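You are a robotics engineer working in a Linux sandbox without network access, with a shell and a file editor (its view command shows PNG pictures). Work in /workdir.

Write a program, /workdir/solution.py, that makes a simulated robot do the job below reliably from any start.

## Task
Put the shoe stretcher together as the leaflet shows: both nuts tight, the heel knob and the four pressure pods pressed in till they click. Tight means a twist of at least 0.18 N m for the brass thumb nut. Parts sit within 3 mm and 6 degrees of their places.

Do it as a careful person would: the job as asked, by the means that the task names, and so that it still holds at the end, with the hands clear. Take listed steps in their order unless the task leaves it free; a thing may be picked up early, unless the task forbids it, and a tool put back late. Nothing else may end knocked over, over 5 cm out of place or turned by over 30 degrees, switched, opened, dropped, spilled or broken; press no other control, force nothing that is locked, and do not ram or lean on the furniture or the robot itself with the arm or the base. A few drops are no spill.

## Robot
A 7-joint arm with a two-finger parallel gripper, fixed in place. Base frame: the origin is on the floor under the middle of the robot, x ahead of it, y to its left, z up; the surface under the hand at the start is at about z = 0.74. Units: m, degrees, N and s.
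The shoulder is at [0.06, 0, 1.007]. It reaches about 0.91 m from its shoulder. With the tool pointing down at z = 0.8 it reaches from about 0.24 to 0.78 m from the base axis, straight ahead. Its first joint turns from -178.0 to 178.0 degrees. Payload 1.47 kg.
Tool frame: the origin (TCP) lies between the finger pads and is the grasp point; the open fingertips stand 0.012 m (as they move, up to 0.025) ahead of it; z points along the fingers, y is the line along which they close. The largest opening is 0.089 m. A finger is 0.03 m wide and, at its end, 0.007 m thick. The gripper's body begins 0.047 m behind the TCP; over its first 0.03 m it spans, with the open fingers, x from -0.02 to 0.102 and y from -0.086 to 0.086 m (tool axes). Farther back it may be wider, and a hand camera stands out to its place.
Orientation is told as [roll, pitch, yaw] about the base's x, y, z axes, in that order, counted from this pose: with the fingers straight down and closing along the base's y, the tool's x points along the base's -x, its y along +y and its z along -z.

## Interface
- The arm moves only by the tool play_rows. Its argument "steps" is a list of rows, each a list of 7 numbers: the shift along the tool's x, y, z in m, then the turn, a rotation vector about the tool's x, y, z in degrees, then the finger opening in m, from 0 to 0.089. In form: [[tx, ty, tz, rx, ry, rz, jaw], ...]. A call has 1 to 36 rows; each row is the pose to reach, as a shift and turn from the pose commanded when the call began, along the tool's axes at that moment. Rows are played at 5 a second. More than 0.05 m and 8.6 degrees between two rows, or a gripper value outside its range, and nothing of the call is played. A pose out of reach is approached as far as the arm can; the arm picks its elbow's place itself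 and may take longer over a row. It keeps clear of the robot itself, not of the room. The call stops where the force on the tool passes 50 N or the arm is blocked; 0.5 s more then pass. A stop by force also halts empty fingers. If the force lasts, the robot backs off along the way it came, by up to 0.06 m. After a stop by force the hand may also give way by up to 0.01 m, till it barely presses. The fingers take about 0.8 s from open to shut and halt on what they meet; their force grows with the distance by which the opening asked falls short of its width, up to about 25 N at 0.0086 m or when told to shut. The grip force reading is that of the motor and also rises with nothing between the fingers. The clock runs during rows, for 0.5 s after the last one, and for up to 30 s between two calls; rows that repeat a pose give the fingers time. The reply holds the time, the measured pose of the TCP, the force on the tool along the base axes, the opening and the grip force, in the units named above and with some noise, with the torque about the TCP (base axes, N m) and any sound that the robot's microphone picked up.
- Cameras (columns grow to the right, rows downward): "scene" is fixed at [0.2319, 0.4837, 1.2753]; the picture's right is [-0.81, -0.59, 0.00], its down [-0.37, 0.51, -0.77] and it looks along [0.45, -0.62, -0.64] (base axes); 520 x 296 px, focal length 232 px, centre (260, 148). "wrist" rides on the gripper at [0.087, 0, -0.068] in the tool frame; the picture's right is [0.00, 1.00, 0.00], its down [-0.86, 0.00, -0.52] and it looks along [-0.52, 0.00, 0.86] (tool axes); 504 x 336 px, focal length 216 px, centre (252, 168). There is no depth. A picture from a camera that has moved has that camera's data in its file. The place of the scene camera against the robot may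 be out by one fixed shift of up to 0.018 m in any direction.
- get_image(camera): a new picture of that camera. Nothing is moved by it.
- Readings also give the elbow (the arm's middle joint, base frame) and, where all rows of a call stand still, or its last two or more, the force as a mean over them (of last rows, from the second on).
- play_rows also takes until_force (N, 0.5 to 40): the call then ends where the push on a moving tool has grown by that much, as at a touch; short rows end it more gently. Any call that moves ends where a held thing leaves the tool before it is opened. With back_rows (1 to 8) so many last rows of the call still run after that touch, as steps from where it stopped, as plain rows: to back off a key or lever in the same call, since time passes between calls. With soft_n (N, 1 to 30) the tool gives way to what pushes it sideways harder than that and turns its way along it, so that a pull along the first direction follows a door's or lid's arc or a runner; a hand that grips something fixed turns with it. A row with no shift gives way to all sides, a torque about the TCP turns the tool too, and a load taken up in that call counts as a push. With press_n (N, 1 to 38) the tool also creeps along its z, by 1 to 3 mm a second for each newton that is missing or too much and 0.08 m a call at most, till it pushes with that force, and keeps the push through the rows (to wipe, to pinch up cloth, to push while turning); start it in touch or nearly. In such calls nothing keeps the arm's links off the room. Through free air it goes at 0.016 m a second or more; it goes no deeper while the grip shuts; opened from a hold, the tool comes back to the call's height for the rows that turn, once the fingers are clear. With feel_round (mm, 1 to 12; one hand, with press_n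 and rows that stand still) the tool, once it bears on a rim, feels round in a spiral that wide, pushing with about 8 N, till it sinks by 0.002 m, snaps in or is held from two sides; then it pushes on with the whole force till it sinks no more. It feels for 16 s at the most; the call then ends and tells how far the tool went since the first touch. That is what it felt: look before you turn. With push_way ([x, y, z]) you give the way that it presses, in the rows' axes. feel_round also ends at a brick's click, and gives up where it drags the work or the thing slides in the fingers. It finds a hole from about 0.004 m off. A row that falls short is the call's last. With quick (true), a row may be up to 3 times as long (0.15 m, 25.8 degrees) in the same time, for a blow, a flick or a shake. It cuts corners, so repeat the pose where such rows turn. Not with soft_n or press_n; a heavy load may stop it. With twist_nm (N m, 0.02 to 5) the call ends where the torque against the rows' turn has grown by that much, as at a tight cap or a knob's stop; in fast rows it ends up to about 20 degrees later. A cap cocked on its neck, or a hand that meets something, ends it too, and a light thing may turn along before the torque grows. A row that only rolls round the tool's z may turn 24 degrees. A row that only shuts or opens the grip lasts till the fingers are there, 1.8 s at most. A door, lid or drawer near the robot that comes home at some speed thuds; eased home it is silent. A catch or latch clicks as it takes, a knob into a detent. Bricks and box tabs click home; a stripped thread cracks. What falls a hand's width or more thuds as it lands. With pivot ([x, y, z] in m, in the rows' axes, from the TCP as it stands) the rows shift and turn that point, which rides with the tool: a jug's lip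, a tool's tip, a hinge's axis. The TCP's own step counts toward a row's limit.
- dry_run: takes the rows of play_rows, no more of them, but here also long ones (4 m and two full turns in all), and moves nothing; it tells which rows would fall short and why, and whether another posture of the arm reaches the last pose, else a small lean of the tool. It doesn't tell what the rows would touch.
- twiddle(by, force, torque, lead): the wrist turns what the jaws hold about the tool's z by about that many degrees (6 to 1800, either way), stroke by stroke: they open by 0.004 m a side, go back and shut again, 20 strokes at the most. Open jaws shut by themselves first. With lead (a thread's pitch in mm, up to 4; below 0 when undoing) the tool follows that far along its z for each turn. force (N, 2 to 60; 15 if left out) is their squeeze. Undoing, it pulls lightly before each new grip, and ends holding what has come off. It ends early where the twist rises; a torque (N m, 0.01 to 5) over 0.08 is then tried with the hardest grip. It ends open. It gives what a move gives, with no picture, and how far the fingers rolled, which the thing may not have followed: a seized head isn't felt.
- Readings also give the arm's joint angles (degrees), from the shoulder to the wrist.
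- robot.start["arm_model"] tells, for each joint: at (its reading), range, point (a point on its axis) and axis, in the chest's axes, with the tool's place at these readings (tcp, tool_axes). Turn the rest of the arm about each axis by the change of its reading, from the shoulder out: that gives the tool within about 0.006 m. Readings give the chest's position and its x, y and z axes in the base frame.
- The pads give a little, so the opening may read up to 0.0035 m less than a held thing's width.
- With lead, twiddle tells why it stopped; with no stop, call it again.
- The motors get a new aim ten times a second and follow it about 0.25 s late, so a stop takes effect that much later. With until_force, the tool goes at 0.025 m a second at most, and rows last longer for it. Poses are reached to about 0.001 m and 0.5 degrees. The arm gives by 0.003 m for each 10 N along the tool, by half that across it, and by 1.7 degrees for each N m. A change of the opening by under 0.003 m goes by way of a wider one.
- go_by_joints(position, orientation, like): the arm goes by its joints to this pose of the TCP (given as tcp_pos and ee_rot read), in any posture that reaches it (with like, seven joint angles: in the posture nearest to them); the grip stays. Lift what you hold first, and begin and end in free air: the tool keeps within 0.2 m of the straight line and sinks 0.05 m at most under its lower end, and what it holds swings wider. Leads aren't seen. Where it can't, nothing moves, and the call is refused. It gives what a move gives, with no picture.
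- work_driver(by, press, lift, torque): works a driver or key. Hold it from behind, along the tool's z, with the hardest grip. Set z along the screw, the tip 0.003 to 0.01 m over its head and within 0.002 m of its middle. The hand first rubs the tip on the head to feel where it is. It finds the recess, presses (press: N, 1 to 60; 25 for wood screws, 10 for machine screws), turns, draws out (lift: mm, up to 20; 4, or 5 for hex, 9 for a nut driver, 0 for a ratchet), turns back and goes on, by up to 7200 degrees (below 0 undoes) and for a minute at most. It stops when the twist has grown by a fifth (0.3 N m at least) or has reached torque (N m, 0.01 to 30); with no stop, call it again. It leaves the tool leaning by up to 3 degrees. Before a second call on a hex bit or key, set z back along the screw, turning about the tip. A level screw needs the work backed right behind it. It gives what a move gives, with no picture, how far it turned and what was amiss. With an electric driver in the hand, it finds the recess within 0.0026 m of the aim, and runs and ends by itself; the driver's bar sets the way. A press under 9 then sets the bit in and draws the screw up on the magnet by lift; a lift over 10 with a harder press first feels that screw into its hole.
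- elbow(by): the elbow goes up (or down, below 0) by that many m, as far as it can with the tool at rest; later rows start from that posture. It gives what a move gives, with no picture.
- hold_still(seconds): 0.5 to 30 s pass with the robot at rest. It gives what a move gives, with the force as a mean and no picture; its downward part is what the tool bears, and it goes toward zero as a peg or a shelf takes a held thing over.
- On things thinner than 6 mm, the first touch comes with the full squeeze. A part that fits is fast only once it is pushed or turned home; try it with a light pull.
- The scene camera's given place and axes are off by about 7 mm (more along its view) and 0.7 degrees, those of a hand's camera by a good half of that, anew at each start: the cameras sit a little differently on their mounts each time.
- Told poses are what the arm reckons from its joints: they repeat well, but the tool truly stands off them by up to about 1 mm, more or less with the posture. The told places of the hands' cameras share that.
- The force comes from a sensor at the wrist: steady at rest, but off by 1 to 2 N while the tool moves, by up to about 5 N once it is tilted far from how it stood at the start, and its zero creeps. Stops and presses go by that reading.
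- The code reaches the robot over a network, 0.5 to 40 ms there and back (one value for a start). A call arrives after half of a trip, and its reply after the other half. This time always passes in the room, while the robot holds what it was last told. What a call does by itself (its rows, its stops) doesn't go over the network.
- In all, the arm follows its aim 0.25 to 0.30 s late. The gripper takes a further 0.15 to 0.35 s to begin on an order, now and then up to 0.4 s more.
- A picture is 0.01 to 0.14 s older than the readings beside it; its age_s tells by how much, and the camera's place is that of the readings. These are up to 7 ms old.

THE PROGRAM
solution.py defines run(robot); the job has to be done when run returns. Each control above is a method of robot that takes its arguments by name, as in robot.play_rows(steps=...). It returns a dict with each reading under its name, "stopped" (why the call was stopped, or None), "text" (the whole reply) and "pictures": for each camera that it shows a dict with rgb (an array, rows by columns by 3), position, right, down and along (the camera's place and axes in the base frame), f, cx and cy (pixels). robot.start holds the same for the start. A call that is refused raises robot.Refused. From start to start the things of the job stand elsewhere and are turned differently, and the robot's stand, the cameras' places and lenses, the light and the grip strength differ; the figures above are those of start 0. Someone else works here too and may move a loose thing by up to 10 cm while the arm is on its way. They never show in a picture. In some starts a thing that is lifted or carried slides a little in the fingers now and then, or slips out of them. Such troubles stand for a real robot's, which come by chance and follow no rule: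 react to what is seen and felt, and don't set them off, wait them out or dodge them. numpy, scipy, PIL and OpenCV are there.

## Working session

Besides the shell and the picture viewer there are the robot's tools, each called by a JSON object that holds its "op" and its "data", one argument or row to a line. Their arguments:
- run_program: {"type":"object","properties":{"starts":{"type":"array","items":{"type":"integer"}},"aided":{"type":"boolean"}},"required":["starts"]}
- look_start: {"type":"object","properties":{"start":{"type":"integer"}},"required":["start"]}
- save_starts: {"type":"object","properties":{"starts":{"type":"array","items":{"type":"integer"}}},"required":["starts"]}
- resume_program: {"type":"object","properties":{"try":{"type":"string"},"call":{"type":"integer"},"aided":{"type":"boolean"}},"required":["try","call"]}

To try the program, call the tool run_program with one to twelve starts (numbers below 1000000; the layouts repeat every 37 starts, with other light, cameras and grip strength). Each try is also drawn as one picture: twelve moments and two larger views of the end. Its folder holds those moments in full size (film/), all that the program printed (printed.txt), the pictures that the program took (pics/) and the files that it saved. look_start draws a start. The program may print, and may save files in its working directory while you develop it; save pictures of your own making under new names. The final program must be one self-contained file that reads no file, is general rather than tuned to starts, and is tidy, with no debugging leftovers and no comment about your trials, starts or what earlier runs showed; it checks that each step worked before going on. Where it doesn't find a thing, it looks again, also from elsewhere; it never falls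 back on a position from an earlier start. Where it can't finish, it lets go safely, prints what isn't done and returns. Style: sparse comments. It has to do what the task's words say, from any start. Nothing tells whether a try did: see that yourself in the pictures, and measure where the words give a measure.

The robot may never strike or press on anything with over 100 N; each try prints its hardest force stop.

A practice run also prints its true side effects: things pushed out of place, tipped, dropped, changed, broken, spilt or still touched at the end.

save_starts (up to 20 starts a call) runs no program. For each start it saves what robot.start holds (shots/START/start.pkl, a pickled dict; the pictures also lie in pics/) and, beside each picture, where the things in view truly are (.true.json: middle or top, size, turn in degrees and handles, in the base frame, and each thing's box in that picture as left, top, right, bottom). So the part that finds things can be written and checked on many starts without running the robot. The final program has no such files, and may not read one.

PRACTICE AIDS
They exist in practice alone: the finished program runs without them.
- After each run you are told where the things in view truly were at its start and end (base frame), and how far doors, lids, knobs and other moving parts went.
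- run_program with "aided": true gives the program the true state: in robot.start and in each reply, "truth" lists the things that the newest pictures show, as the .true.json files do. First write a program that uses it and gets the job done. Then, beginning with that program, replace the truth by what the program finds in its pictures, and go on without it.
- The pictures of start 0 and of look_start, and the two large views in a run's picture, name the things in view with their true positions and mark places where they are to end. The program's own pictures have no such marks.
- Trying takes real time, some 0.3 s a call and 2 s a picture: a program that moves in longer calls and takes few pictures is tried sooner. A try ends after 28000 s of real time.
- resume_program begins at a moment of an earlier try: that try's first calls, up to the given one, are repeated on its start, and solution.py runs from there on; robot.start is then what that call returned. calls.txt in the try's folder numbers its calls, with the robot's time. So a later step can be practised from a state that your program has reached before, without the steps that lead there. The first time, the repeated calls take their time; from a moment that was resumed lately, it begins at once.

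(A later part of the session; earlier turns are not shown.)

```bash
cd /workdir; cat dev/src/h_pilot* dev/src/f_arm*
```

```text
# ---------------------------------------------------------------- getting about and looking

def backed(T, distance):
    """T drawn back upward, in the plane between the fingers."""
    way = UP - T[:3, 1] * T[2, 1]
    return shift(*way / norm(way) * distance) @ T


class Pilot:
    """Moves the hand round what stands on the table, and keeps the picture of the table up to date."""

    def __init__(self, robot):
        self.arm, self.world = Arm(robot), World()
        self.kinematics = self.arm.kinematics
        self.bed = self.held = self.hold = self.width = None

    def route(self, goal):
        """Up, across above everything on the way, and down to the goal."""
        arm, joints = self.arm, self.kinematics.solve(goal)
        if joints is None:
            raise Setback('a place is out of reach')
        body = hand_skin(int(max(arm.gap, arm.jaw)))
        if self.held:
            body = np.vstack([body, apply(inv(self.hold), part_skin(self.held.shape))])
        loose = [t.shape.points[:, 2].max() for t in self.world.all(*PARTS) if not t.mounted and t is not self.held]
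        relief = np.maximum(cv2.dilate(self.world.relief([self.held]), disc(7)), max([25, *loose]))
        count = int(np.abs(joints - arm.joints).max() / 3) + 2
        path = [arm.T, *(self.kinematics.forward(q)[0] for q in np.linspace(arm.joints, joints, count)[1:-1]), goal]
        safe = maximum_filter1d([T[2, 3] + 14 - clearance(T, body, relief) for T in path], 5)
        safe = np.maximum(safe, np.linspace(arm.T[2, 3], goal[2, 3], count))
        safe = np.minimum(np.maximum.accumulate(safe), np.maximum.accumulate(safe[::-1])[::-1])
        path = [self.kinematics.drawn_in(shift(0, 0, z - T[2, 3]) @ T) for T, z in zip(path, safe)]
        lifts = [shift(0, 0, min(z - T[2, 3], LIFT)) @ T for T, z in [(arm.T, safe[0]), (goal, safe[-1])]]
        return [self.kinematics.drawn_in(lifts[0]), *path, self.kinematics.drawn_in(lifts[1]), goal]

    def go(self, path, stride, **options):
        self.arm.follow(path, stride, **options)
        self.check_grip()

    def check_grip(self):
        if self.held and ('left the tool' in self.arm.stopped or self.arm.gap < self.width - 4):
            raise Setback('it slipped out of the fingers')

    def travel(self, goal):
        for lean in (45, 10, 10):
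            self.arm.raise_elbow(lean)
            self.go(self.route(goal), 22 if self.held else 36)
            if apart(self.arm.T, goal) < 4:
                return
            if self.arm.stopped:
                break
        raise Setback('the arm did not get there')

    def aimed(self, spot, heading, pitch, distance):
        """The tool pose that points the camera at the spot."""
        T = rz(heading) @ ry(-pitch) @ DOWN
        eye = T @ self.arm.mount
        return shift(*spot - eye[:3, 3] - distance * eye[:3, 2]) @ T

    def roomy(self, T, relief):
        return clearance(T, hand_skin(int(OPEN)), relief) > 15 and self.kinematics.solve(T) is not None

    def views_from(self, poses):
        views, self.arm.jaw = [], OPEN
        for T in poses:
            self.travel(T)
            self.arm.await_fingers()
            views.append(self.arm.look())
        return views

    def views_of(self, spot, distance=170, count=3):
        """Pictures of a spot from places well apart, with the hand turned as little as may be."""
        relief, side = np.maximum(cv2.dilate(self.world.relief(), disc(7)), 45), bearing(spot - SHOULDER)
        now = wrap(bearing((swing(self.arm.T[:3, 2], -UP) @ self.arm.T)[:3, 0]) - side)
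        options = product([now, *range(-150, 151, 30)], (0, 15, 30, 45, 60, -15), (1, 1.25, 1.5))
        for turn, pitch, far in sorted(options, key=lambda o: abs(o[0] - now) / 5 + abs(o[1]) + 150 * o[2]):
            T = self.aimed(spot, side + turn, pitch, distance * far)
            offsets = np.array([(0, -0.38, 0), (0, 0.38, 0), (-0.4, 0, 0)][:count]) * distance * far
            poses = [shift(*apply(rz(side + turn), offset)) @ T for offset in offsets]
            if all(self.roomy(P, relief) for P in poses):
                return self.views_from(poses)
        raise Setback('there is no place to look from')

    def sweep(self, side, offset=0):
        """Pictures of all the table within reach, round the given bearing."""
        stations = [(a, 595, 36) for a in range(-60, 61, 30)] + [(a, 315, 15) for a in (54, 18, -18, -54)]
        return self.views_from(self.overlooking(side + offset + a, radius, pitch) for a, radius, pitch in stations)

    def overlooking(self, side, radius=595, pitch=36):
        return self.aimed(SHOULDER + apply(rz(side), X * radius), side, pitch, 410)

    def get_bearings(self):
        """Looks round for the green bed, and surveys the table from there."""
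        coarse = PLAN[::3, ::3]
        for side in (0, 30, -30, 70, -70, 120, -120):
            self.arm.swing_to(self.overlooking(side, 500, 25))
            view = self.arm.look()
            green = (Mosaic([view], coarse)([view.colour('green')]) > 0.5) & (norm(coarse - SHOULDER, axis=2) < 750)
            if green.sum() > 300 and self.survey(bearing(np.median(coarse[green], axis=0) - SHOULDER) + side / 6):
                return
        raise Unfinished('the stretcher bed is not to be found')

    def survey(self, side):
        """Finds the bed, learns from it how the camera sits, and then finds the parts."""
        far, self.world = self.sweep(side), World()
        self.world.find_table(far)
        self.world.scan(far, radius=750, colours=['green'])
        for bed in self.world.all(BED):
            relief = cv2.dilate(self.world.relief(), disc(20))
            poses = [self.aimed(apply(bed.T, (x, 0, 15)), side + turn, 0, distance)
                     for x, turn, distance in [(0, -135, 250), (60, -50, 205), (-70, 45, 205), (20, 135, 215)]]
            views = self.views_from(T for T in poses if self.roomy(T, relief)) + [v for v in far if v.sees(bed.middle)]
            told, results = self.arm.mount, []
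            for turn in (0, 180):
                results.append((judge(BED, calibrate(self.arm, bed.T @ rz(turn), views), views), self.arm.mount))
                self.arm.mount = told
            best, mount = max(results, key=lambda result: result[0].quality)
            if best.quality > SURE:
                self.bed, bed.T, bed.mounted, self.arm.mount = bed, best.T, True, mount
                self.world.scan(far)
                return True
        return False

    def track_bed(self, views, guess=None):
        """Follows the bed, which is loose, with all that is mounted on it. False if the views do not show it."""
        riders = [t for t in self.world.things if t.mounted]
        others = [(t.shape, t.T) for t in riders if t is not self.bed]
        if self.held:
            others.append((self.held.shape, self.arm.T @ inv(self.hold)))
        guess = self.bed.T if guess is None else guess
        found = max((judge(BED, refine(BED, guess, views, FLAT, spans, others), views, others)
                     for spans in [(4, 3, 2, 2), (20, 14, 9, 6, 4, 3, 2, 2)]), key=lambda thing: thing.quality)
        if found.quality > SURE:
            self.world.move(riders, found.T @ inv(self.bed.T))
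        return found.quality > SURE

    def refind_bed(self):
        views, fresh = self.views_of(self.bed.middle, 330), World()
        fresh.scan(views, self.bed.middle, 250, colours=['green'])
        for found in fresh.all(BED):
            self.track_bed(views, found.T @ rz(180 * (found.T[:3, 0] @ self.bed.T[:3, 0] < 0)))

    def over_bed(self, spot, margin=0):
        return (np.abs(apply(inv(self.bed.T), spot)[:2]) < BED.points[:, :2].max(0) + margin).all()

    def inspect(self, spot, distance=170, afresh=None):
        views = self.views_of(spot, distance)
        if self.over_bed(spot, 40) and not self.track_bed(views):
            self.refind_bed()
        self.world.scan(views, spot, 0.7 * distance, afresh)

    def find(self, shape, last):
        """A loose part of this shape, seen from close by; last is where one was last known to be."""
        for search in range(5):
            tried = []
            while leads := [spot for spot in self.world.leads(shape, last) if all(norm(spot - t) > 25 for t in tried)]:
                tried.append(leads[0])
                with suppress(Setback):
                    self.inspect(leads[0], shape.sight, shape.colour)
                    near = [t for t in self.world.loose(shape) if norm(t.middle - leads[0]) < 45]
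                    if near:
                        return min(near, key=lambda thing: norm(thing.middle - leads[0]))
                if search == 0 and not self.world.loose(shape):
                    break
            if search == 0:
                with suppress(Setback):
                    self.inspect(tried[0] if tried else last, 320)
            elif search < 4:
                self.world.scan(self.sweep(bearing(self.bed.middle - SHOULDER), (15, -15, 0)[search - 1]))
        raise Unfinished('it is not to be found')


# ---------------------------------------------------------------- the arm

DOWN = rx(180)
PALM = [box((-20, 102), (-55, 55), (-77, -47)), box((0, 108), (-50, 50), (-110, -77)),
        lathe((40, -77), (40, -150), (48, -160), (48, -290)), lathe((76, -155), (76, -180))]


def skin(piece, spacing):
    """Points spread over the faces of a convex piece."""
    points = []
    for a, b, c in piece[ConvexHull(piece).simplices]:
        n = int(2 * max(norm(b - a), norm(c - a)) / spacing) + 1
        u, v = np.array(np.tril_indices(n + 1))[..., None] / n
        points.append(a + (1 - u) * (b - a) + v * (c - a))
    points = np.vstack([piece, *points])
    return points[np.unique(np.round(points / spacing), axis=0, return_index=True)[1]]


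@cache
def hand_skin(gap):
    return np.vstack([skin(piece, spacing) for piece, spacing in zip(fingers(gap) + PALM, [3] * 4 + [7] * 4 + [15] * 2)])


@cache
def part_skin(shape):
    return np.vstack([skin(piece, 4) for piece in shape.pieces])


def clearance(T, points, relief):
    points = apply(T, points)
    return (points[:, 2] - relief[cell_of(points)]).min()


def blend(A, B, share):
    T = A @ pose(turn_of(inv(A) @ B) * share)
    T[:3, 3] += (B[:3, 3] - A[:3, 3]) * share
    return T


class Kinematics:
    """The arm with its elbow up, kept well inside its joints' ranges."""
    LOW, HIGH = np.array([(-165, 165), (-100, 105), (-1, 1), (8, 178), (-140, 140), (14, 150), (-160, 160)]).T

    def __init__(self, start):
        model = start['arm_model']
        chest = shift(*np.array(start['chest position']) * 1000 - TABLE)
        chest[:3, :3] = np.transpose(start['chest axes'])
        self.zero, self.points = np.array(model['at']), apply(chest, np.array(model['point']) * 1000)
        self.axes = np.array(model['axis']) @ chest[:3, :3].T
        self.tool = tool_pose(start)
        self.shoulder = self.points[1]
        x, y, z = apply(inv(self.tool), self.points[5])
        self.wrist_back, self.wrist_aside = -z, np.hypot(x, y)

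    def forward(self, joints):
        T, points, axes = np.eye(4), [], []
        for point, axis, angle in zip(self.points, self.axes, joints - self.zero):
            points.append(apply(T, point))
            axes.append(T[:3, :3] @ axis)
            turn = pose(axis * angle)
            turn[:3, 3] = point - turn[:3, :3] @ point
            T = T @ turn
        return T @ self.tool, np.array(points), np.array(axes)

    def in_reach(self, poses):
        """A quick test of many poses, by the distance from shoulder to wrist."""
        z = poses[..., :3, 2]
        arm = poses[..., :3, 3] - self.wrist_back * z - self.shoulder
        along = (arm * z).sum(-1)
        return np.hypot(along, norm(arm - along[..., None] * z, axis=-1) - self.wrist_aside) < 640

    def drawn_in(self, T):
        """T moved toward the shoulder until it is in reach."""
        out = (T[:3, 3] - SHOULDER) * [1, 1, 0]
        moved = (shift(*-out / norm(out) * distance) @ T for distance in range(0, 300, 5))
        return next((P for P in moved if self.in_reach(P)), T)

    def solve(self, T):
        """The joint angles for a tool pose, or None."""
        if not self.in_reach(T):
            return None
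        side = bearing(T[:3, 3] - self.wrist_back * T[:3, 2] - self.shoulder)
        heading = bearing((swing(T[:3, 2], -UP) @ T)[:3, 0])
        joints = np.array([side, 15, 0, 85, 0, 70, wrap(side - heading)])
        for _ in range(30):
            now, points, axes = self.forward(joints)
            error = np.r_[T[:3, 3] - now[:3, 3], turn_of(T @ inv(now)) * 4]
            if norm(error) < 0.3:
                joints = wrap(joints)
                return joints if (joints > self.LOW).all() and (joints < self.HIGH).all() and points[5, 2] > 85 else None
            slopes = np.c_[np.radians(np.cross(axes, now[:3, 3] - points)), axes * 4]
            slopes[2] = 0
            step = np.linalg.solve(slopes @ slopes.T + 0.01 * np.eye(7), slopes @ error)
            joints = joints + step * min(1, 25 / np.abs(step).max())
        return None


class Arm:
    """The robot's controls, in this program's units. It also stands for the wrist camera."""

    def __init__(self, robot):
        self.robot, self.jaw, self.heard = robot, OPEN, ''
        self.kinematics = Kinematics(robot.start)
        self.note(robot.start)
        picture = robot.start['pictures']['wrist']
        eye = shift(*np.array(picture['position']) * 1000 - TABLE)
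        eye[:3, :3] = Rotation.from_matrix(np.transpose([picture[k] for k in ('right', 'down', 'along')])).as_matrix()
        self.mount, self.grey = inv(self.T) @ eye, 120

    def note(self, reply):
        self.T, self.gap, self.stopped = tool_pose(reply), reply['finger_gap'] * 1000, reply['stopped'] or ''
        self.joints, self.force = np.array(reply['joint angles']), np.array(reply.get('mean force', reply['force']))
        self.heard += str(reply.get('heard', ''))

    def look(self):
        return View(self.robot.get_image(camera='wrist')['pictures']['wrist'], self.T, self.gap, self)

    def play(self, poses, **options):
        steps = [inv(self.T) @ T for T in poses]
        rows = [np.r_[step[:3, 3] / 1000, turn_of(step), self.jaw / 1000].round(6).tolist() for step in steps]
        self.note(self.robot.play_rows(steps=rows, **options))

    def follow(self, path, stride, **options):
        """Goes through the poses, by stride mm a row at most. False if something stopped the arm."""
        path = [self.T, *path]
        times = np.cumsum([0] + [max(norm(B[:3, 3] - A[:3, 3]) / stride, norm(turn_of(inv(A) @ B)) / 7.5, 1e-6)
                                 for A, B in zip(path, path[1:])])
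        marks = np.interp(np.linspace(0, times[-1], int(times[-1]) + 2)[1:], times, range(len(path)))
        rows = [blend(path[int(m)], path[min(int(m) + 1, len(path) - 1)], m % 1) for m in marks] + path[-1:]
        for k in range(0, len(rows), 36):
            step = inv(self.T) @ rows[k]
            if norm(step[:3, 3]) > 49 or norm(turn_of(step)) > 8.5:
                return False
            self.play(rows[k:k + 36], **options)
            if self.stopped:
                return False
        return True

    def settle(self, T):
        for _ in range(3):
            if apart(self.T, T) > 0.25 and not self.stopped:
                self.follow([T], 10)

    def grip(self, jaw):
        self.jaw = min(jaw, OPEN)
        self.play([self.T] * 3)

    def await_fingers(self):
        if abs(self.gap - self.jaw) > 1.5:
            self.grip(self.jaw)

    def twiddle(self, way=1):
        self.note(self.robot.twiddle(by=1800 * way, lead=1.0 * way, torque=0.25 if way > 0 else 0.4))

    def press(self, force, rows=5, **options):
        way = self.T[:3, :3].T @ -UP
        self.play([self.T] * rows, press_n=force, push_way=way.round(4).tolist(), **options)

    def swing_to(self, T):
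        joints = self.kinematics.solve(T)
        angles = Rotation.from_matrix((T @ ry(180))[:3, :3]).as_euler('xyz', degrees=True)
        self.note(self.robot.go_by_joints(position=((T[:3, 3] + TABLE) / 1000).tolist(), orientation=angles.tolist(),
                                          like=(self.joints if joints is None else joints).tolist()))

    def raise_elbow(self, lean):
        if abs(self.joints[2]) > lean:
            self.note(self.robot.elbow(by=0.2))
```

```bash
cd /workdir; cat dev/src/g_plan* dev/src/e_world*
```

```text
# ---------------------------------------------------------------- choosing grips

REGRIP = 4.0


@cache
def holds(shape):
    """Every way to hold a part: the tool's pose in the part's frame, the width held, and a cost."""
    poses, widths, costs = [], [], []
    for rank, (corners, axis, width) in enumerate(shape.grips):
        middle = corners.mean(0)
        patch = np.unique(np.vstack(corners[:, None] + corners) / 2, axis=0)
        sides = [*range(-12, 13, 2), *[-24, -18, 18, 24] * int(np.ptp(corners) > 18)]
        offsets = box(sides, [0], np.arange(-6, 14, 1.5) - tip(width))
        for sign, angle in product((1, -1), range(0, 360, 5)):
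            turn = swing(Y, axis) @ ry(angle) @ rz(90 - 90 * sign)
            on_pad = (patch - middle) @ turn[:3, :3] - offsets[:, None]
            depth = np.minimum(15 - np.abs(on_pad[..., 0]), tip(width) - on_pad[..., 2]).max(1)
            nearest = ((shape.points - middle) @ turn[:3, 2]).min() - offsets[:, 2]
            good = (depth >= 3) & (nearest > -41)
            block = np.tile(turn, (good.sum(), 1, 1))
            block[:, :3, 3] = middle + offsets[good] @ turn[:3, :3].T
            poses.append(block)
            widths.append(np.full(len(block), width))
            blind = 1.0 * (shape is SPINDLE and turn[0, 0] > 0)
            costs.append(16 / depth[good] + 0.06 * (np.abs(offsets[good, 0]) + offsets[good, 2] + tip(width))
                         + blind + 0.8 * (rank > 0))
    return np.vstack(poses), np.concatenate(widths), np.concatenate(costs)


def strain(shape, T, relief=None):
    """What each hold costs, by the hand's slant, with the part at T; infinite where the hand has no room."""
    poses, widths, _ = holds(shape)
    up = T[2] @ poses
    pitch, roll = np.degrees(np.arctan2(up[:, 0], -up[:, 2])), np.degrees(np.arcsin(np.clip(up[:, 1], -1, 1)))
    cost = 0.025 * np.abs(pitch) + 0.05 * np.maximum(pitch - 55, 0) + 0.06 * np.abs(roll)
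    cost[(pitch < -38) | (pitch > 68) | (np.abs(roll) > 40)] = np.inf
    for width in set(widths):
        index = np.flatnonzero((widths == width) & np.isfinite(cost))
        pieces = fingers(width + 4)
        tips = np.vstack([box((-15.5, -8, 0, 8, 15.5), np.unique(p[:, 1]), [tip(width)]) for p in pieces[:2]])
        body = np.vstack(pieces[4:] + PALM)
        room = np.minimum((up[index, :3] @ tips.T).min(1) - 1.2, (up[index, :3] @ body.T).min(1) - 5) + up[index, 3]
        cost[index[room < 0]] = np.inf
        if relief is not None:
            index = index[room >= 0]
            tools = T @ poses[index]
            points = tips @ tools[:, :3, :3].transpose(0, 2, 1) + tools[:, None, :3, 3]
            cost[index[(points[..., 2] - relief[cell_of(points)]).min(1) < 1]] = np.inf
    return cost


def alike(shape, T):
    """The poses that are the same as T for a part with this symmetry."""
    poses = [T @ twin for twin in shape.twins]
    if shape.axis is None:
        return poses
    if abs(T[2, :3] @ shape.axis) > 0.97:
        return [P @ pose(shape.axis * spin) for P in poses for spin in range(0, 360, 15)]
    side = np.cross(Y, shape.axis)
    return [P @ pose(shape.axis * (bearing([P[2, :3] @ side, P[2, 1]]) + spin)) for P in poses for spin in (0, -12, 12, 180, 168, 192)]


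class Planner:
    """Finds a grip that takes a part to its seat, or else to a spot where it can be gripped better."""

    def __init__(self, world, kinematics, thing, seat):
        self.world, self.kinematics, self.thing, self.shape = world, kinematics, thing, thing.shape
        self.relief = cv2.dilate(world.relief([thing]), disc(1))
        self.poses, self.widths, self.costs = holds(self.shape)
        self.seats = [(T, self.usable(T) * 4) for T in alike(self.shape, seat)]
        self.rests = [strain(self.shape, rest) for rest in self.shape.rests]
        direct = np.min([cost for _, cost in self.seats], axis=0)
        direct[direct > 2.6] = np.inf
        onward = np.full(len(self.rests), np.inf)
        for _ in range(4):
            self.ends = np.array([direct] + [rest + REGRIP + more for rest, more in zip(self.rests, onward)])
            totals = [rest + self.costs + self.ends.min(0) for rest in self.rests]
            onward, self.next_holds = np.min(totals, axis=1), np.argmin(totals, axis=1)

    def usable(self, T):
        cost = strain(self.shape, T, self.relief)
        index = np.flatnonzero(np.isfinite(cost))
        cost[index[~self.kinematics.in_reach(shift(0, 0, LIFT) @ T @ self.poses[index])]] = np.inf
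        return cost

    def opening(self, T, hold):
        """How wide the fingers can open round the part at T; 0 if the hand cannot be there."""
        tool, width = T @ self.poses[hold], int(self.widths[hold])
        fits = [gap for gap in (width + 4, width + 8, width + 13) if clearance(tool, hand_skin(gap), self.relief) > 0.5]
        if fits and all(self.kinematics.solve(shift(0, 0, z) @ tool) is not None for z in (0, LIFT)):
            return max(fits)
        return 0

    def end_for(self, end, hold, T):
        """Where the part, taken from T, can be let go, and how wide the fingers may open there."""
        def turning(P):
            heading = wrap(bearing((P @ self.poses[hold])[:3, 0]) - bearing(P[:3, 3] - SHOULDER))
            return norm(turn_of(inv(T) @ P)) + abs(heading)

        if end == 0:
            groups = [[seat for seat, cost in self.seats if cost[hold] < self.ends[0, hold] + 0.5]]
        else:
            groups = [[shift(*spot) @ rz(yaw) @ self.shape.rests[end - 1] for yaw in range(0, 360, 30)]
                      for spot in self.world.free_spots(self.thing)]
        for places in groups:
            found = [(place, self.opening(place, hold)) for place in sorted(places, key=turning)]
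            for place, gap in sorted(found, key=lambda option: -option[1]):
                if gap and (end == 0 or self.opening(place, self.next_holds[end - 1])):
                    return place, gap
        return None

    def plan(self, shunned, aside):
        starts, options = alike(self.shape, self.thing.T), []
        for k, T in enumerate(starts):
            tools = T @ self.poses
            heading = np.degrees(np.arctan2(tools[:, 1, 0], tools[:, 0, 0])) - bearing(T[:3, 3] - SHOULDER)
            total = self.usable(T) + self.costs + self.ends + 0.003 * np.abs(wrap(heading))
            if aside:
                total[0] = np.inf
            for tool in shunned:
                total += 3 * ((norm(tools[:, :3, 3] - tool[:3, 3], axis=1) < 8) & (abs(tools[:, :3, 1] @ tool[:3, 1]) > .9))
            options += [(total[end, hold], k, end, hold) for end, hold in np.argwhere(total < total.min() + 12)]
        failures = [0] * len(self.ends)
        for _, k, end, hold in sorted(options)[:20000]:
            gap = failures[end] < 25 and self.opening(starts[k], hold)
            found = gap and self.end_for(end, hold, starts[k])
            if found:
                return Plan(starts[k], self.poses[hold], self.widths[hold], gap, *found, end == 0)
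            failures[end] += bool(gap) * (1 if end == 0 else 5)
        return None


Plan = namedtuple('Plan', 'start hold width gap end end_gap seats')


# ---------------------------------------------------------------- what lies where

CELL, HALF = 2.0, 500
PLAN = grid(SHOULDER, HALF, CELL, 0).astype(np.float32)
SURE = 0.5


def cell_of(points):
    cells = np.clip(np.round((np.asarray(points)[..., :2] - SHOULDER[:2]) / CELL).astype(int) + HALF, 0, 2 * HALF)
    return cells[..., 1], cells[..., 0]


def window(low, high):
    (top, left), (bottom, right) = cell_of(low), cell_of(high)
    return slice(top, bottom + 1), slice(left, right + 1)


def heights(things):
    """A map of how high the things stand."""
    result = np.zeros(PLAN.shape[:2], np.float32)
    for thing in things:
        for piece, planes in zip(thing.shape.pieces, thing.shape.planes):
            corners, planes = apply(thing.T, piece), planes @ inv(thing.T)
            area = window(corners.min(0) - CELL, corners.max(0) + CELL)
            slope = planes[:, 2] + 1e-7
            z = -(PLAN[area][..., :2] @ planes[:, :2].T + planes[:, 3] - 0.5 * norm(planes[:, :2], axis=1)) / slope
            top, bottom = z[..., slope > 0].min(2), z[..., slope < 0].max(2)
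            result[area] = np.maximum(result[area], top * (top >= bottom))
    return result


class Mosaic:
    """Averages one image for each view over the points of a level plane."""

    def __init__(self, views, plane):
        self.pixels = [np.float32(view.project(plane, np.float32(view.eye))) for view in views]
        self.seen = [sample(view.free, pixels) * (norm(plane - view.eye[:3, 3], axis=2) < 2.2 * view.eye[2, 3])
                     for view, pixels in zip(views, self.pixels)]

    def __call__(self, images):
        total = sum(sample(image, pixels) * seen for image, pixels, seen in zip(images, self.pixels, self.seen))
        return np.float32(total / np.maximum(sum(self.seen), 1))


class World:
    def __init__(self):
        self.things, self.puzzles = [], []
        self.table = np.ones(PLAN.shape[:2], bool)
        self.bare = np.zeros(PLAN.shape[:2], bool)

    def all(self, *shapes):
        return [thing for thing in self.things if thing.shape in shapes]

    def loose(self, shape):
        return [thing for thing in self.all(shape) if not thing.mounted]

    def relief(self, without=()):
        return heights([thing for thing in self.things if thing not in without])

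    @staticmethod
    def move(things, change):
        for thing in things:
            thing.T = change @ thing.T

    def leads(self, shape, last):
        """Places where such a part may be, the likeliest first."""
        groups = [[t.middle for t in self.loose(shape)], [spot for colour, spot in self.puzzles if colour == shape.colour],
                  [t.middle for t in self.all(*PARTS) if t.shape.colour == shape.colour and not t.mounted],
                  [t.middle for t in self.all(LINK_REST) if shape is LINK]]
        return [spot for group in groups for spot in sorted(group, key=lambda spot: norm(spot - last))
                if norm(spot - SHOULDER) < 900]

    def free_spots(self, thing):
        """Places on the table with room for the thing, the handiest first."""
        free = cv2.morphologyEx(np.uint8(self.bare), cv2.MORPH_CLOSE, disc(12)) & (self.relief([thing]) == 0)
        for _, spot in self.puzzles:
            free[window(spot - 12, spot + 12)] = 0
        room = cv2.distanceTransform(free, cv2.DIST_L2, 5)[::15, ::15] * CELL - thing.shape.radius
        places = PLAN[::15, ::15]
        cost = (norm(places - thing.middle, axis=2) + np.abs(norm(places - SHOULDER, axis=2) - 480)
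                - 4 * np.minimum(room, 70))
        return places[room > 25][np.argsort(cost[room > 25])][:25]

    def find_table(self, views):
        """Cuts the floor off the plan by straight lines, and finds the leaflet."""
        mosaic, coarse = Mosaic(views, PLAN), PLAN[::3, ::3]
        grey, floor, paper = (mosaic(view.colour(name) for view in views) for name in ('table', 'floor', 'paper'))
        votes, points = (floor - grey)[::3, ::3].ravel(), coarse.reshape(-1, 3)
        for _ in range(3):
            points, votes, cuts = points[votes != 0], votes[votes != 0], []
            for angle in range(360):
                gains = np.cumsum(np.bincount(((points @ rz(angle)[:3, 0] + 1600) / 4).astype(int), votes, 1))
                cuts.append((gains.max(), angle, gains.argmax() * 4 - 1596))
            gain, angle, edge = max(cuts)
            if gain < 300:
                break
            votes = votes * (points @ rz(angle)[:3, 0] > edge)
            self.table &= PLAN @ rz(angle)[:3, 0] > edge
        self.bare = self.table & (grey > 0.5)

        image, guesses = (paper * self.table - grey)[::3, ::3], []
        for yaw in range(0, 360, 3):
            mask = np.zeros((91, 91), np.float32)
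            paint(mask, apply(rz(yaw), box((-40, 30), (-250, 250), [0]))[:, :2] / (3 * CELL) + 45, -0.6)
            paint(mask, apply(rz(yaw), box((0, 40), (-215, 215), [0]))[:, :2] / (3 * CELL) + 45, 1)
            facing = (coarse - SHOULDER) @ rz(yaw)[:3, 0] > np.maximum(350, 0.6 * norm(coarse - SHOULDER, axis=2))
            _, score, _, (x, y) = cv2.minMaxLoc(cv2.filter2D(image, -1, mask, borderType=cv2.BORDER_CONSTANT) * facing)
            guesses.append((score, shift(*coarse[y, x]) @ rz(yaw)))
        for score, T in sorted(guesses, key=lambda guess: -guess[0]):
            if score > 400 and all(norm(board.T[:3, 3] - T[:3, 3]) > 400 for board in self.all(LEAFLET)):
                board = judge(LEAFLET, refine(LEAFLET, T, views, spans=(10, 8, 6, 4, 3)), views)
                self.things += [board] * int(board.quality > 0.45)
        for board in self.all(LEAFLET):
            behind = apply(board.T, [(0, 212, 0), (0, -212, 0), (600, 500, 0), (600, -500, 0)])
            self.table &= paint(np.zeros(self.table.shape, np.uint8), (behind - SHOULDER)[:, :2] / CELL + HALF) == 0

    def scan(self, views, centre=SHOULDER, radius=1000, afresh=None,
             colours=('red', 'steel', 'wood', 'brass', 'blue', 'orange')):
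        """Brings the things within radius of centre up to date; one of colour afresh at the centre is sought anew."""
        def near(point):
            return norm((point - centre)[:2]) < radius

        def in_focus(colour, point):
            return colour == afresh and norm((point - centre)[:2]) < (150 if colour == 'red' else 45)

        for thing in [t for t in self.things if near(t.middle) and not t.mounted and t.shape in PARTS]:
            showing = [view for view in views if view.sees(thing.middle)]
            if showing:
                again = fitted([(thing.shape, thing.T)], showing, FLAT, self.before(thing.middle, thing))
                if again.quality < 0.4 or in_focus(thing.shape.colour, thing.middle):
                    self.things.remove(thing)
                elif len(showing) > 1:
                    thing.T = again.T
        self.puzzles = [(colour, spot) for colour, spot in self.puzzles if not near(spot)]
        area = window(centre - radius - 80, centre + radius + 80)
        mosaic = Mosaic(views, PLAN[area] + np.float32(UP * 14))
        for colour in colours:
            if colour != 'steel':
                self.seek(colour, views, mosaic, area, near, in_focus)
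            elif not any(near(link.middle) or link.mounted for link in self.all(LINK)):
                self.seek_link(views, near)

    def before(self, spot, but=None):
        """The parts that may hide a thing at this spot."""
        return [(t.shape, t.T) for t in self.all(*PARTS)
                if t is not but and norm((t.middle - spot)[:2]) < t.shape.radius + 35]

    def seek_link(self, views, near):
        ground, found = self.relief(), []
        for T in [T for view in views for T in hole_pairs(view, (7, 20, 58))]:
            spot = T[:3, 3]
            if near(spot) and self.table[cell_of(spot)] and ground[cell_of(spot)] < spot[2] + 20 \
                    and spot[2] < ground[window(spot - 30, spot + 30)].max() + 15:
                found.append(self.settle([(LINK, T)], [view for view in views if view.sees(spot)], spot))
        best = max(found, key=lambda thing: thing.quality, default=None)
        if best and best.quality > SURE:
            self.things.append(best)

    def settle(self, guesses, views, spot, tumbled=()):
        """Fits the guesses as lying level, and as leaning if the pictures clearly say so."""
        def merit(thing):
            afloat = max(clearance(thing.T, part_skin(thing.shape), ground), -thing.bottom) * (close and not shiny)
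            return thing.quality - 0.07 * np.clip(afloat - 1, 0, 3) + 0.03 * (thing.T[2, 2] > 0.99)

        if not views or not guesses:
            return Thing(None, None)
        others, ground = self.before(spot), cv2.dilate(self.relief(), disc(1))
        close, shiny = len(views) > 1 and views[0].eye[2, 3] < 300, guesses[0][0] is SPINDLE
        best = fitted(guesses, views, FLAT if shiny or len(views) < 2 else LEVEL, others, merit=merit)
        if close and best.shape in PARTS:
            leaning = fitted([(best.shape, best.T), *tumbled], views, FREE, others, merit=merit)
            if merit(leaning) > merit(best) + (0.11 if shiny else 0.05):
                return leaning
        if best.bottom < 2.5 or best.shape not in PARTS:
            T = shift(0, 0, -best.bottom) @ best.T
            best = judge(best.shape, refine(best.shape, T, views, FLAT, (3, 2), others), views, others)
        return best

    def seek(self, colour, views, mosaic, area, near, in_focus):
        """Explains the patches of one colour, the largest first."""
        done = ~self.table[area]
        shapes = [shape for shape in SHAPES if shape.colour == colour]
        for _ in range(14):
            known = self.all(*shapes, LEAFLET, *[LINK, SPINDLE] * (colour == 'wood'))
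            open_to = [view.free * (1 - view.cover(known)) for view in views]
            share = mosaic(view.colour(colour) * free for view, free in zip(views, open_to))
            patches = cv2.morphologyEx(np.uint8((share > 0.3) & ~done), cv2.MORPH_OPEN, disc(2))
            _, labels, stats, centres = cv2.connectedComponentsWithStats(cv2.dilate(patches, disc(2)))
            spots = PLAN[area][0, 0] + np.c_[centres * CELL, np.full(len(centres), 14)]
            order = [k for k in np.argsort(-stats[:, 4]) if k and near(spots[k])]
            if not order:
                return
            spot, size = spots[order[0]], stats[order[0], 2:4].max() * CELL
            showing = sorted((k for k, view in enumerate(views) if view.sees(spot)),
                             key=lambda k: norm(views[k].eye[:3, 3] - spot))[:3]
            seen = [views[k] for k in showing]
            evidence = [(2 * views[k].colour(colour) - 1) * open_to[k] for k in showing]
            thing = self.identify(shapes, seen, evidence, spot, size, in_focus(colour, spot))
            if thing.shape is BED:
                return self.things.append(thing)
            if thing.quality > SURE and all(norm(thing.middle - other.middle) > 9 for other in self.all(*shapes)):
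                self.things.append(thing)
            else:
                done |= labels == order[0]
                self.puzzles.append((colour, spot))

    def identify(self, shapes, views, evidence, spot, size, thorough):
        under = np.median(self.relief()[window(spot - 12, spot + 12)])

        def guesses(rests_of, count):
            found = []
            for shape in shapes:
                rests = [shift(0, 0, z) @ rest for z in {0, under * (under > 5 and shape in PARTS)}
                         for rest in (rests_of(shape) if shape in PARTS else shape.rests)] + shape.perches
                if views and (shape.radius < size + 25 or shape is SPINDLE):
                    found += matches(shape, rests, views, evidence, spot[:2], size / 2 + 10 + under / 2)
            found = sorted((match for match in found if any(view.sees(apply(match[2], match[1].middle)) for view in views)),
                           key=lambda match: -match[0])
            kinds = [match[1] for match in found]
            return [(shape, T) for k, (score, shape, T) in enumerate(found)
                    if score > 0.5 * found[0][0] and (k < count or shape not in kinds[:k])]

        if not thorough:
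            thing = self.settle(guesses(lambda shape: shape.rests[:1], 12), views, spot)
            if thing.quality > 0.62:
                return thing
        level = guesses(lambda shape: shape.rests, 18)
        thing = self.settle(level, views, spot)
        if thorough and thing.quality < 0.75 and SPINDLE not in shapes:
            thing = self.settle(level, views, spot, guesses(tumbles, 24))
        return thing
```

```bash
cd /workdir; cat dev/src/a_geo* dev/src/b_shapes*; cat dev/wrap.py dev/x_drop.py
```

```text
"""Assembles the shoe stretcher. Lengths are in mm, angles in degrees, z counts from the table."""
from collections import namedtuple
from contextlib import suppress
from functools import cache
from itertools import product

import cv2
import numpy as np
from numpy.linalg import inv, norm
from scipy.ndimage import maximum_filter1d
from scipy.spatial import ConvexHull
from scipy.spatial.transform import Rotation

TABLE = np.array([0.0, 0.0, 740.0])
SHOULDER = np.array([60.0, 0.0, 0.0])
UP = np.array([0.0, 0.0, 1.0])
OPEN = 89.0
LIFT = 45


class Unfinished(Exception):
    """A step cannot be done."""


class Setback(Exception):
    """An attempt has failed; another may work."""


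# ---------------------------------------------------------------- geometry

def pose(turn=(0, 0, 0), at=(0, 0, 0)):
    T = np.eye(4)
    T[:3, :3] = cv2.Rodrigues(np.radians(np.asarray(turn, float)))[0]
    T[:3, 3] = at
    return T


def shift(x, y, z):
    return pose(at=(x, y, z))


def rx(angle):
    return pose((angle, 0, 0))


def ry(angle):
    return pose((0, angle, 0))


def rz(angle):
    return pose((0, 0, angle))


def turn_of(T):
    return Rotation.from_matrix(T[:3, :3]).as_rotvec(degrees=True)


def apply(T, points):
    return np.asarray(points) @ T[:3, :3].T + T[:3, 3]


def wrap(angle):
    return (angle + 180) % 360 - 180


def bearing(v):
    return np.degrees(np.arctan2(v[1], v[0]))


def between(a, b):
    return np.degrees(np.arccos(np.clip(np.dot(a, b) / norm(a) / norm(b), -1, 1)))


def swing(a, b):
    """The shortest turn that takes direction a to direction b."""
    axis = np.cross(a, b)
    axis = axis / norm(axis) if norm(axis) > 1e-9 else np.array([0.0, 1.0, 0.0])
    return pose(axis * between(a, b))


def about(point, T):
    return shift(*point) @ T @ shift(*-np.asarray(point))


def apart(A, B):
    """The distance between two poses, a degree counting as a mm."""
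    step = inv(A) @ B
    return max(norm(step[:3, 3]), norm(turn_of(step)))


def box(xs, ys, zs):
    return np.array(list(product(xs, ys, zs)), float)


def ring(x, y, z, radius, count=20):
    a = np.linspace(0, 2 * np.pi, count, endpoint=False)
    return np.c_[x + radius * np.cos(a), y + radius * np.sin(a), np.full(count, float(z))]


def lathe(*profile, x=0, y=0):
    return np.vstack([ring(x, y, z, radius) for radius, z in profile])


def disc(radius):
    return cv2.getStructuringElement(cv2.MORPH_ELLIPSE, (2 * radius + 1, 2 * radius + 1))


# ---------------------------------------------------------------- the things and the hand

class Shape:
    """Convex pieces, plus flat marks (holes, slots, labels) given as (corners, normal, shade).

    It may be set down in any of its rests; it may also be found in one of its perches.
    """

    def __init__(self, name, colour, pieces, steel=(), marks=(), grips=(), rests=((0, 0, 0),), perches=(),
                 axis=None, twins=((0, 0, 0),)):
        self.name, self.colour, self.marks, self.grips = name, colour, list(marks), list(grips)
        self.coloured = len(pieces)
        hulls = [ConvexHull(p) for p in [*pieces, *steel]]
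        self.pieces = [h.points[h.vertices] for h in hulls]
        self.planes = [np.unique(h.equations.round(5), axis=0) for h in hulls]
        self.points = np.vstack(self.pieces)
        self.middle = (self.points.min(0) + self.points.max(0)) / 2
        self.radius = norm(self.points - self.middle, axis=1).max()
        self.sight = max(170, 2.15 * self.radius)
        self.axis = None if axis is None else np.array(axis, float)
        self.twins = [about(self.middle, pose(t)) for t in twins]
        self.rests, self.perches = ([self.laid(pose(t)) for t in turns] for turns in (rests, perches))

    def laid(self, T):
        """T moved so that the thing touches z = 0 with its middle over the origin."""
        x, y, _ = apply(T, self.middle)
        return shift(-x, -y, -apply(T, self.points)[:, 2].min()) @ T


def hole(x, y, z, radius, facing=1, shade=-1):
    return ring(x, y, z, radius), UP * facing, shade


def mirror(points):
    return np.asarray(points) * [1, -1, 1]


def slab(length, width, height, edge):
    a = np.radians([0, 30, 60, 90])
    corner = np.array([(np.cos(u) * np.cos(v), np.sin(u) * np.cos(v), np.sin(v)) for u in a for v in a])
    corner = (corner - 1) * edge + np.array([length, width, height]) / 2
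    return np.vstack([corner * s for s in box(*[(-1, 1)] * 3)]) + UP * height / 2


def plug(name, colour, pieces, width, waist, tilts, shaky_tilts):
    return Shape(name, colour, [*pieces, lathe((1.7, 0), (2.8, 1.5), (2.8, PEG))], axis=UP,
                 rests=np.outer(tilts, Y), perches=np.outer(shaky_tilts, Y), grips=[(box([0], [0], waist), Y, width)])


def heel_block():
    def side(levels, inner):
        return np.array([point for z, r in levels for point in [(0.81 * r, inner, z), (0.81 * r, r, z), *(
            (-r * np.cos(a), r * np.sin(a), z) for a in np.linspace(np.arcsin(inner / r), np.pi / 2, 8))]])

    levels = [(0, 24.8), (6, 27.1), (25, 26.3), (37.3, 24.5), (45, 19.7)]
    leg, roof = side(levels, 4.9), side(levels[2:], 0)
    return Shape('heel block', 'wood', [leg, mirror(leg), np.vstack([roof, mirror(roof)])],
                 marks=[hole(0, 0, 45, 2.9), hole(0, 15, 0, 3.2, -1), hole(0, -15, 0, 3.2, -1),
                        (box([21.7], (-4.9, 4.9), (4, 25.5)), X, -1), (box((-24, 20), (-4.9, 4.9), [0]), -UP, -1)],
                 rests=[UPRIGHT, OVER, (0, 92, 0), (92, 0, 0), (-92, 0, 0), (0, -92, 0)],
                 grips=[(box((2, 10), [0], (10, 20)), Y, 54), (box((-10, 10), (-10, 10), [22.5]), UP, 45),
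                        (box([-2.3], (-6, 6), (10, 26)), X, 48)])


def toe_block(name, side):
    plan = np.array([(0, 0), (0, 35.6), (50, 41), (75, 39.9), (97, 36), (115, 29.3), (130, 20.4), (140, 11.2),
                     (145, 4), (145, 0)])
    levels = [(0, .978, .943), (11, 1, 1), (22.3, .964, .968), (32, .88, .89), (36, .827, .77)]
    body = np.vstack([np.c_[plan * (a, b) - (14, 17), np.full(len(plan), z)] for z, a, b in levels])
    return Shape(name, 'wood', [body * (1, side, 1)],
                 marks=[hole(0, 0, 36, 3.2), hole(44, 0, 36, 2.9), hole(82, -6 * side, 36, 2.9),
                        hole(0, 0, 0, 3.2, -1), hole(64, -6 * side, 0, 3.2, -1)],
                 rests=[UPRIGHT, OVER, (90 * side, 0, 0), (0, -90, 0)], perches=[(-96 * side, 0, 0)],
                 grips=[(box((36, 56), [3 * side], (12, 26)), Y, 40),
                        (box((25, 70), (-11 * side, 7 * side), [18]), UP, 36)])


X, Y = np.eye(3)[:2]
UPRIGHT, OVER = (0, 0, 0), (0, 180, 0)
PEG = 8
PINS = [(x, y * side, top) for x, y, top in [(24, 26, 71.5), (88, 20, 22.7), (-100, 15, 27.6)] for side in (1, -1)]
BED = Shape('stretcher bed', 'green',
            [slab(330.3, 115, 14.8, 4.5), *(box((-154.5, -145.5), (5 * s, 11.8 * s), (14, 40.6)) for s in (1, -1))],
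            steel=[box((65.3, 84.3), (-1.8, 1.8), (15, 20.5)),
                   *(lathe((2.9, 15), (2.9, top), x=x, y=y) for x, y, top in PINS)],
            marks=[(box((-70.3, 0.1), (-51.2, -38.8), [15]), UP, 1), *(hole(*pin, 2.9, shade=1) for pin in PINS[2:])])
WEDGE = Shape('wedge', 'brass',
              [box((-20, 13), (-8, 8), (0, 13.6)), *(box((-20, 13), (4.3 * s, 8 * s), (0, 27)) for s in (1, -1)),
               np.vstack([box((8.7, 13), (-8, 8), (0, 27)), box([20], (-3.8, 3.8), (0, 27))])],
              marks=[(box((-20, 8.7), (-4.3, 4.3), [27]), UP, -1), (box((-10, 10), (-2.2, 2.2), [0]), -UP, -1)],
              rests=[UPRIGHT, OVER, (90, 0, 0), (-90, 0, 0), (0, -90, 0), (0, 90, 0)],
              grips=[(box((-10, 10), [0], (7, 20)), Y, 16.5), (box([0], (-2, 2), (5, 20)), X, 40),
                     (box((-10, 10), (-4, 4), [13.5]), UP, 27)])
HEEL = heel_block()
LEFT_TOE, RIGHT_TOE = toe_block('left toe block', 1), toe_block('right toe block', -1)
LINK = Shape('link', 'steel', [], steel=[slab(77.8, 23.6, 7, 1)],
             marks=[hole(x, 0, z, 3.2, facing) for x in (-26, 26) for z, facing in [(7, 1), (0, -1)]],
             twins=[UPRIGHT, OVER, (180, 0, 0), (0, 0, 180)], grips=[(box((-12, 12), [0], (1, 6)), Y, 24)])
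NUT = Shape('thumb nut', 'brass', [lathe((12.7, 0), (13.1, 1.5), (13.1, 9.3), (12.7, 10.8))],
            marks=[hole(0, 0, 10.8, 2.9), hole(0, 0, 0, 2.9, -1)], axis=UP, rests=[UPRIGHT, (0, 90, 0)],
            twins=[UPRIGHT, OVER], grips=[(box([0], [0], (1, 10)), Y, 26)])
KNOB = plug('heel knob', 'brass', [lathe((9.6, 13.7), (9.6, 21), (7.6, 22.8)), lathe((6.8, PEG), (6.8, 14))],
            20, (14, 21), (0, 64, 90, 180), ())
BLUE = plug('blue pod', 'blue', [lathe((10.3, 7.8), (10.3, 15.6), (8.2, 19), (4, 21))],
            21, (8, 16), (0, 42, 90), (122, 153, 180))
ORANGE = plug('orange pod', 'orange', [lathe((7.8, 7.8), (7.8, 16), (6.4, 19.2), (3.4, 21))],
              16, (8, 16), (0, 90), (52, 115, 151, 180))
SPINDLE = Shape('spindle', 'red', [apply(ry(90), lathe((8, -140.5), (12.8, -134.7), (12.8, -103.5), (8.9, -95.3)))],
                steel=[apply(ry(90), lathe((r, a), (r, b))) for r, a, b in [(3.7, -95.3, 140.5), (7.5, -78.3, -73)]],
                axis=X, grips=[(box([-18], [0], [0]), Y, 8)])
SPINDLE.rests = [SPINDLE.laid(ry(2.1))]
SPINDLE.perches = [shift(0, 0, 20), shift(0, 0, 33)]
RACK = Shape('pod rack', 'wood', [box((-69, 69), (-43, 43), (0, 14))])
SPINDLE_REST = Shape('spindle rest', 'wood', [box((-90, 90), (-18, 18), (0, 6)),
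                                              *(box((80 * s, 90 * s), (-18, 18), (0, 24)) for s in (1, -1))])
LINK_REST = Shape('link rest', 'wood', [box((-30, 30), (-22, 22), (0, 4)),
                                        *(box((19 * s, 25 * s), (-25, 25), (0, 11)) for s in (1, -1))])
LEAFLET = Shape('leaflet', 'paper', [np.vstack([box((0, 193), (-210, 210), [0]), box([193], (-210, 210), [265])])])
PARTS = [WEDGE, SPINDLE, HEEL, LEFT_TOE, RIGHT_TOE, LINK, NUT, KNOB, BLUE, ORANGE]
SHAPES = [*PARTS, BED, RACK, SPINDLE_REST, LINK_REST]


def tip(gap):
    """How far the fingertips stand ahead of the TCP."""
    return np.sqrt(55 ** 2 - (gap / 2 - 9) ** 2) - 30


def fingers(gap):
    sections = [[(0, 0), (7.5, 0), (0, -9), (7.5, -9)], [(0, -7), (12, -7), (0, -38), (14, -38)],
                [(0, -37), (19, -38), (36, -57), (42, -75), (0, -75)]]
    return [np.array([(x, side * (gap / 2 + y), tip(gap) + z) for y, z in section for x in (-16, 16)])
            for section in sections for side in (1, -1)]


def tool_pose(reading):
    T = shift(*np.array(reading['tcp_pos']) * 1000 - TABLE)
    T[:3, :3] = Rotation.from_euler('xyz', reading['ee_rot'], degrees=True).as_matrix()
    return T @ ry(180)




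# ======== development wrapper
import pickle as _pk, time as _tm, traceback as _tb
np.set_printoptions(precision=1, suppress=True, linewidth=200)
_L = open('log.txt', 'w'); _S = open('shots.pk', 'wb'); _D = dict(n=0, t=0, depth=0, truth=None, F=None)
_STD = {'stopped','text','time','tcp_pos','ee_rot','force','moment','finger_gap','gripper_force','joint angles','elbow','chest position','chest axes','pictures','truth','arm_model',"joints allow a turn about the tool's z of",'mean force','stops so far'}
def _log(*a): print(f"{_D['t']:6.1f} c{_D.get('c',0)} #{_D['n']}", ' ' * _D['depth'], *a, file=_L, flush=True)
def _pz(T, sh): return f"{apply(T, sh.middle)} yaw {bearing(T[:3,0]):.1f} tilt {between(T[:3,2],UP) if sh is not SPINDLE else 90-between(T[:3,0],UP):.1f}"
def _tr(sh, at):
    c = [t for t in _D['truth'] or [] if 'centre' in t and all(w in t['name'] for w in sh.name.split()) and 'rest' not in t['name'] and 'rack' not in t['name']]
    if not c: return ''
    t = min(c, key=lambda t: norm(np.array(t['centre']) * 1000 - TABLE - at))
    return f"TRUE d{np.array(t['centre']) * 1000 - TABLE - at} yaw {t['yaw']} tilt {t['tilt']}"
_note = Arm.note
def note(self, r):
    _note(self, r); _D['t'] = r['time']; _D['c'] = _D.get('c', -1) + 1
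    _D['el'] = min(_D.get('el', 9), r['elbow'][2])
    x = {k: v for k, v in r.items() if k not in _STD and not k.startswith('stopped in')}
    if r.get('stops so far') != _D.get('ss'): _D['ss'] = x['STOPS'] = r.get('stops so far')
    if r['stopped'] or x: _log('  ~', self.T[:3, 3], f'g{self.gap:.1f}', (r['stopped'] or '').split(';')[0].replace('the force on the tool changed by as much as was asked', 'touch'), x or '')
Arm.note = note
def look(self):
    r = self.robot.get_image(camera='wrist'); _D['truth'] = r.get('truth'); F = _D['F']; _D['c'] += 1
    _pk.dump(dict(pic=r['pictures']['wrist'], T=self.T, gap=self.gap, mount=self.mount, truth=r.get('truth'), c=_D['c'], held=F.held and (F.held.shape.name, F.hold),
                  things=[(t.shape.name, t.T, t.mounted) for t in F.world.things]), _S); _S.flush(); _D['n'] += 1
    return View(r['pictures']['wrist'], self.T, self.gap, self)
Arm.look = look
def _wrap(cls, name, before=None, after=None):
    f = getattr(cls, name)
    def g(self, *a, **k):
        b = before(self, *a, **k) if before else None
        if isinstance(b, str): _log(name, b)
        t = _tm.process_time(); _D['depth'] += 1
        try: r = f(self, *a, **k)
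        except Exception as e:
            if not hasattr(e, 'told'): e.told = 1; _log('!!', name, type(e).__name__, e)
            raise
        finally: _D['depth'] -= 1
        if after: _log(name, '->', after(self, r, b, *a, **k), f'[{_tm.process_time() - t:.1f}s]' * (_tm.process_time() - t > 4))
        return r
    setattr(cls, name, g)
def _sl(T): u = T[2, :3]; return round(np.degrees(np.arctan2(u[0], -u[2]))), round(np.degrees(np.arcsin(u[1])))
def _w(W): return '; '.join(f'{t.shape.name} {t.middle.round()} t{between(t.T[:3,2],UP):.0f} q{t.quality:.2f}' for t in W.things if not t.mounted) + f' PUZ {[(c, p[:2].round().tolist()) for c, p in W.puzzles]}'
def _state(F):
    if _D['c'] > 60: return
    _pk.dump(dict(mount=F.arm.mount, grey=F.arm.grey, things=[(t.shape.name, t.T, t.mounted) for t in F.world.things], puzzles=F.world.puzzles, table=np.packbits(F.world.table), bare=np.packbits(F.world.bare), K=F.kinematics.__dict__), open(f"state{_D['c']}.pk", 'wb'))
def _d6(A, B): return f"{B[:3,3]-A[:3,3]} {turn_of(B @ inv(A))}"
_wrap(Pilot, 'get_bearings', None, lambda s, r, b: _w(s.world))
_wrap(Fitter, 'bring', lambda s, st, aside=False: (_state(s), 'ASIDE ' * aside + f'======== {st.shape.name}')[1])
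_wrap(Fitter, 'sits', lambda s, n: STEPS[n].shape.name)
_wrap(Pilot, 'inspect', None, lambda s, r, b, spot, d=170, a=None: f'{spot.round()} {d} ' + '; '.join(f'{t.shape.name} {t.middle.round()} t{between(t.T[:3,2],UP):.0f} q{t.quality:.2f}' for t in s.world.all(*PARTS) if not t.mounted and norm(t.middle - spot) < .7 * d and (a is None or t.shape.colour == a)) + f' {[(c, p[:2].round().tolist()) for c, p in s.world.puzzles if norm(p - spot) < .7 * d] or ""}')
_wrap(Pilot, 'find', None, lambda s, r, b, *a: f'{_pz(r.T, r.shape)} q{r.quality:.2f} {_tr(r.shape, r.middle)}')
_wrap(Planner, 'plan', None, lambda s, p, b, *a: p and f'w{p.width:.0f} {_sl(p.start @ p.hold)}>{_sl(p.end @ p.hold)} at {apply(inv(p.hold), s.shape.middle)} g{p.gap},{p.end_gap} {"SEAT" if p.seats else "regrasp " + _pz(p.end, s.shape)}')
_wrap(Fitter, 'pick', None, lambda s, r, b, t, p: f'gap {s.width:.1f} off {_d6(inv(p.hold) @ shift(*t.shape.middle), inv(s.hold) @ shift(*t.shape.middle))}')
_wrap(Fitter, 'measure_hold', lambda s, v: s.hold.copy(), lambda s, r, b, v: f'{r} q{judge(s.held.shape, s.arm.T @ inv(b), [v]).quality:.2f} ' + (f'SLID q{judge(s.held.shape, s.arm.T @ inv(s.hold), [v]).quality:.2f} {_d6(inv(b) @ shift(*s.held.shape.middle), inv(s.hold) @ shift(*s.held.shape.middle))} ' if apart(b, s.hold) > 1e-3 else '') + _tr(s.held.shape, apply(s.arm.T @ inv(s.hold), s.held.shape.middle)))
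_wrap(Pilot, 'track_bed', lambda s, v: s.bed.T.copy(), lambda s, r, b, v: f'{r} {(inv(b) @ s.bed.T)[:2, 3]} {turn_of(inv(b) @ s.bed.T)[2]:.2f}')
_wrap(Fitter, 'release', lambda s, g: 'at ' + _pz(inv(s.bed.T) @ s.arm.T @ inv(s.hold) @ shift(*-s.held.shape.middle), s.held.shape) + f' F{s.arm.force}')
_wrap(Fitter, 'misfit', None, lambda s, r, b, t, st: f'{np.array(r)} {_tr(t.shape, t.middle)}')
_wrap(Arm, 'press', None, lambda s, r, b, *a, **k: f'{a} {k} {s.T[:3, 3]} tip {s.T[2, 3] - tip(s.gap):.1f} F{s.force}')
_wrap(Arm, 'raise_elbow', lambda s, lean: f'{s.joints}' if abs(s.joints[2]) > lean else None)
for _n in ('refind_bed', 'sweep', 'recover', 'put_aside', 'tighten'): _wrap(Fitter, _n, lambda s, *a: '')
_init = Pilot.__init__
def init(self, robot): _D['F'] = self; _init(self, robot)
Pilot.__init__ = init
_run = run
def run(robot):
    try: _run(robot)
    except Exception: _log(_tb.format_exc()); print(_tb.format_exc()[-600:])
    _log('END cpu', round(_tm.process_time())); print('time', _D['t'], 'pics', _D['n'], 'elbow', _D['el'], 'setbacks', open('log.txt').read().count('!!'))

# practice: let go of parts on the way, to exercise the recovery
_rng = np.random.default_rng(); _dropped = set(); _insert = Fitter.insert
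def insert(self, step, plan):
    k = len(self.placed)
    if k not in _dropped:
        _dropped.add(k)
        rng = np.random.default_rng([k, int(abs(self.arm.mount[0, 3]) * 10)])
        if rng.random() < 0.6:
            goal = shift(0, 0, step.entry + 10 - step.slack) @ plan.end @ self.hold
            path = self.route(goal); n = rng.integers(2, len(path) + 1)
            self.go(path[:n], 22)
            if rng.random() < 0.6:
                T = shift(0, 0, 35) @ self.arm.T @ pose(rng.uniform(-30, 30, 3) * [1, 0.3 if step.shape.radius > 60 else 1, 0])
                if self.kinematics.solve(T) is not None: self.go([shift(0, 0, 35) @ self.arm.T, T], 22)
            _log('DROP', step.shape.name, apply(inv(self.bed.T), self.arm.T[:3, 3]))
            self.arm.grip(min(self.arm.gap + 25, 89)); self.arm.grip(0)
            self.arm.stopped = 'left the tool'; self.check_grip()
    return _insert(self, step, plan)
Fitter.insert = insert
```

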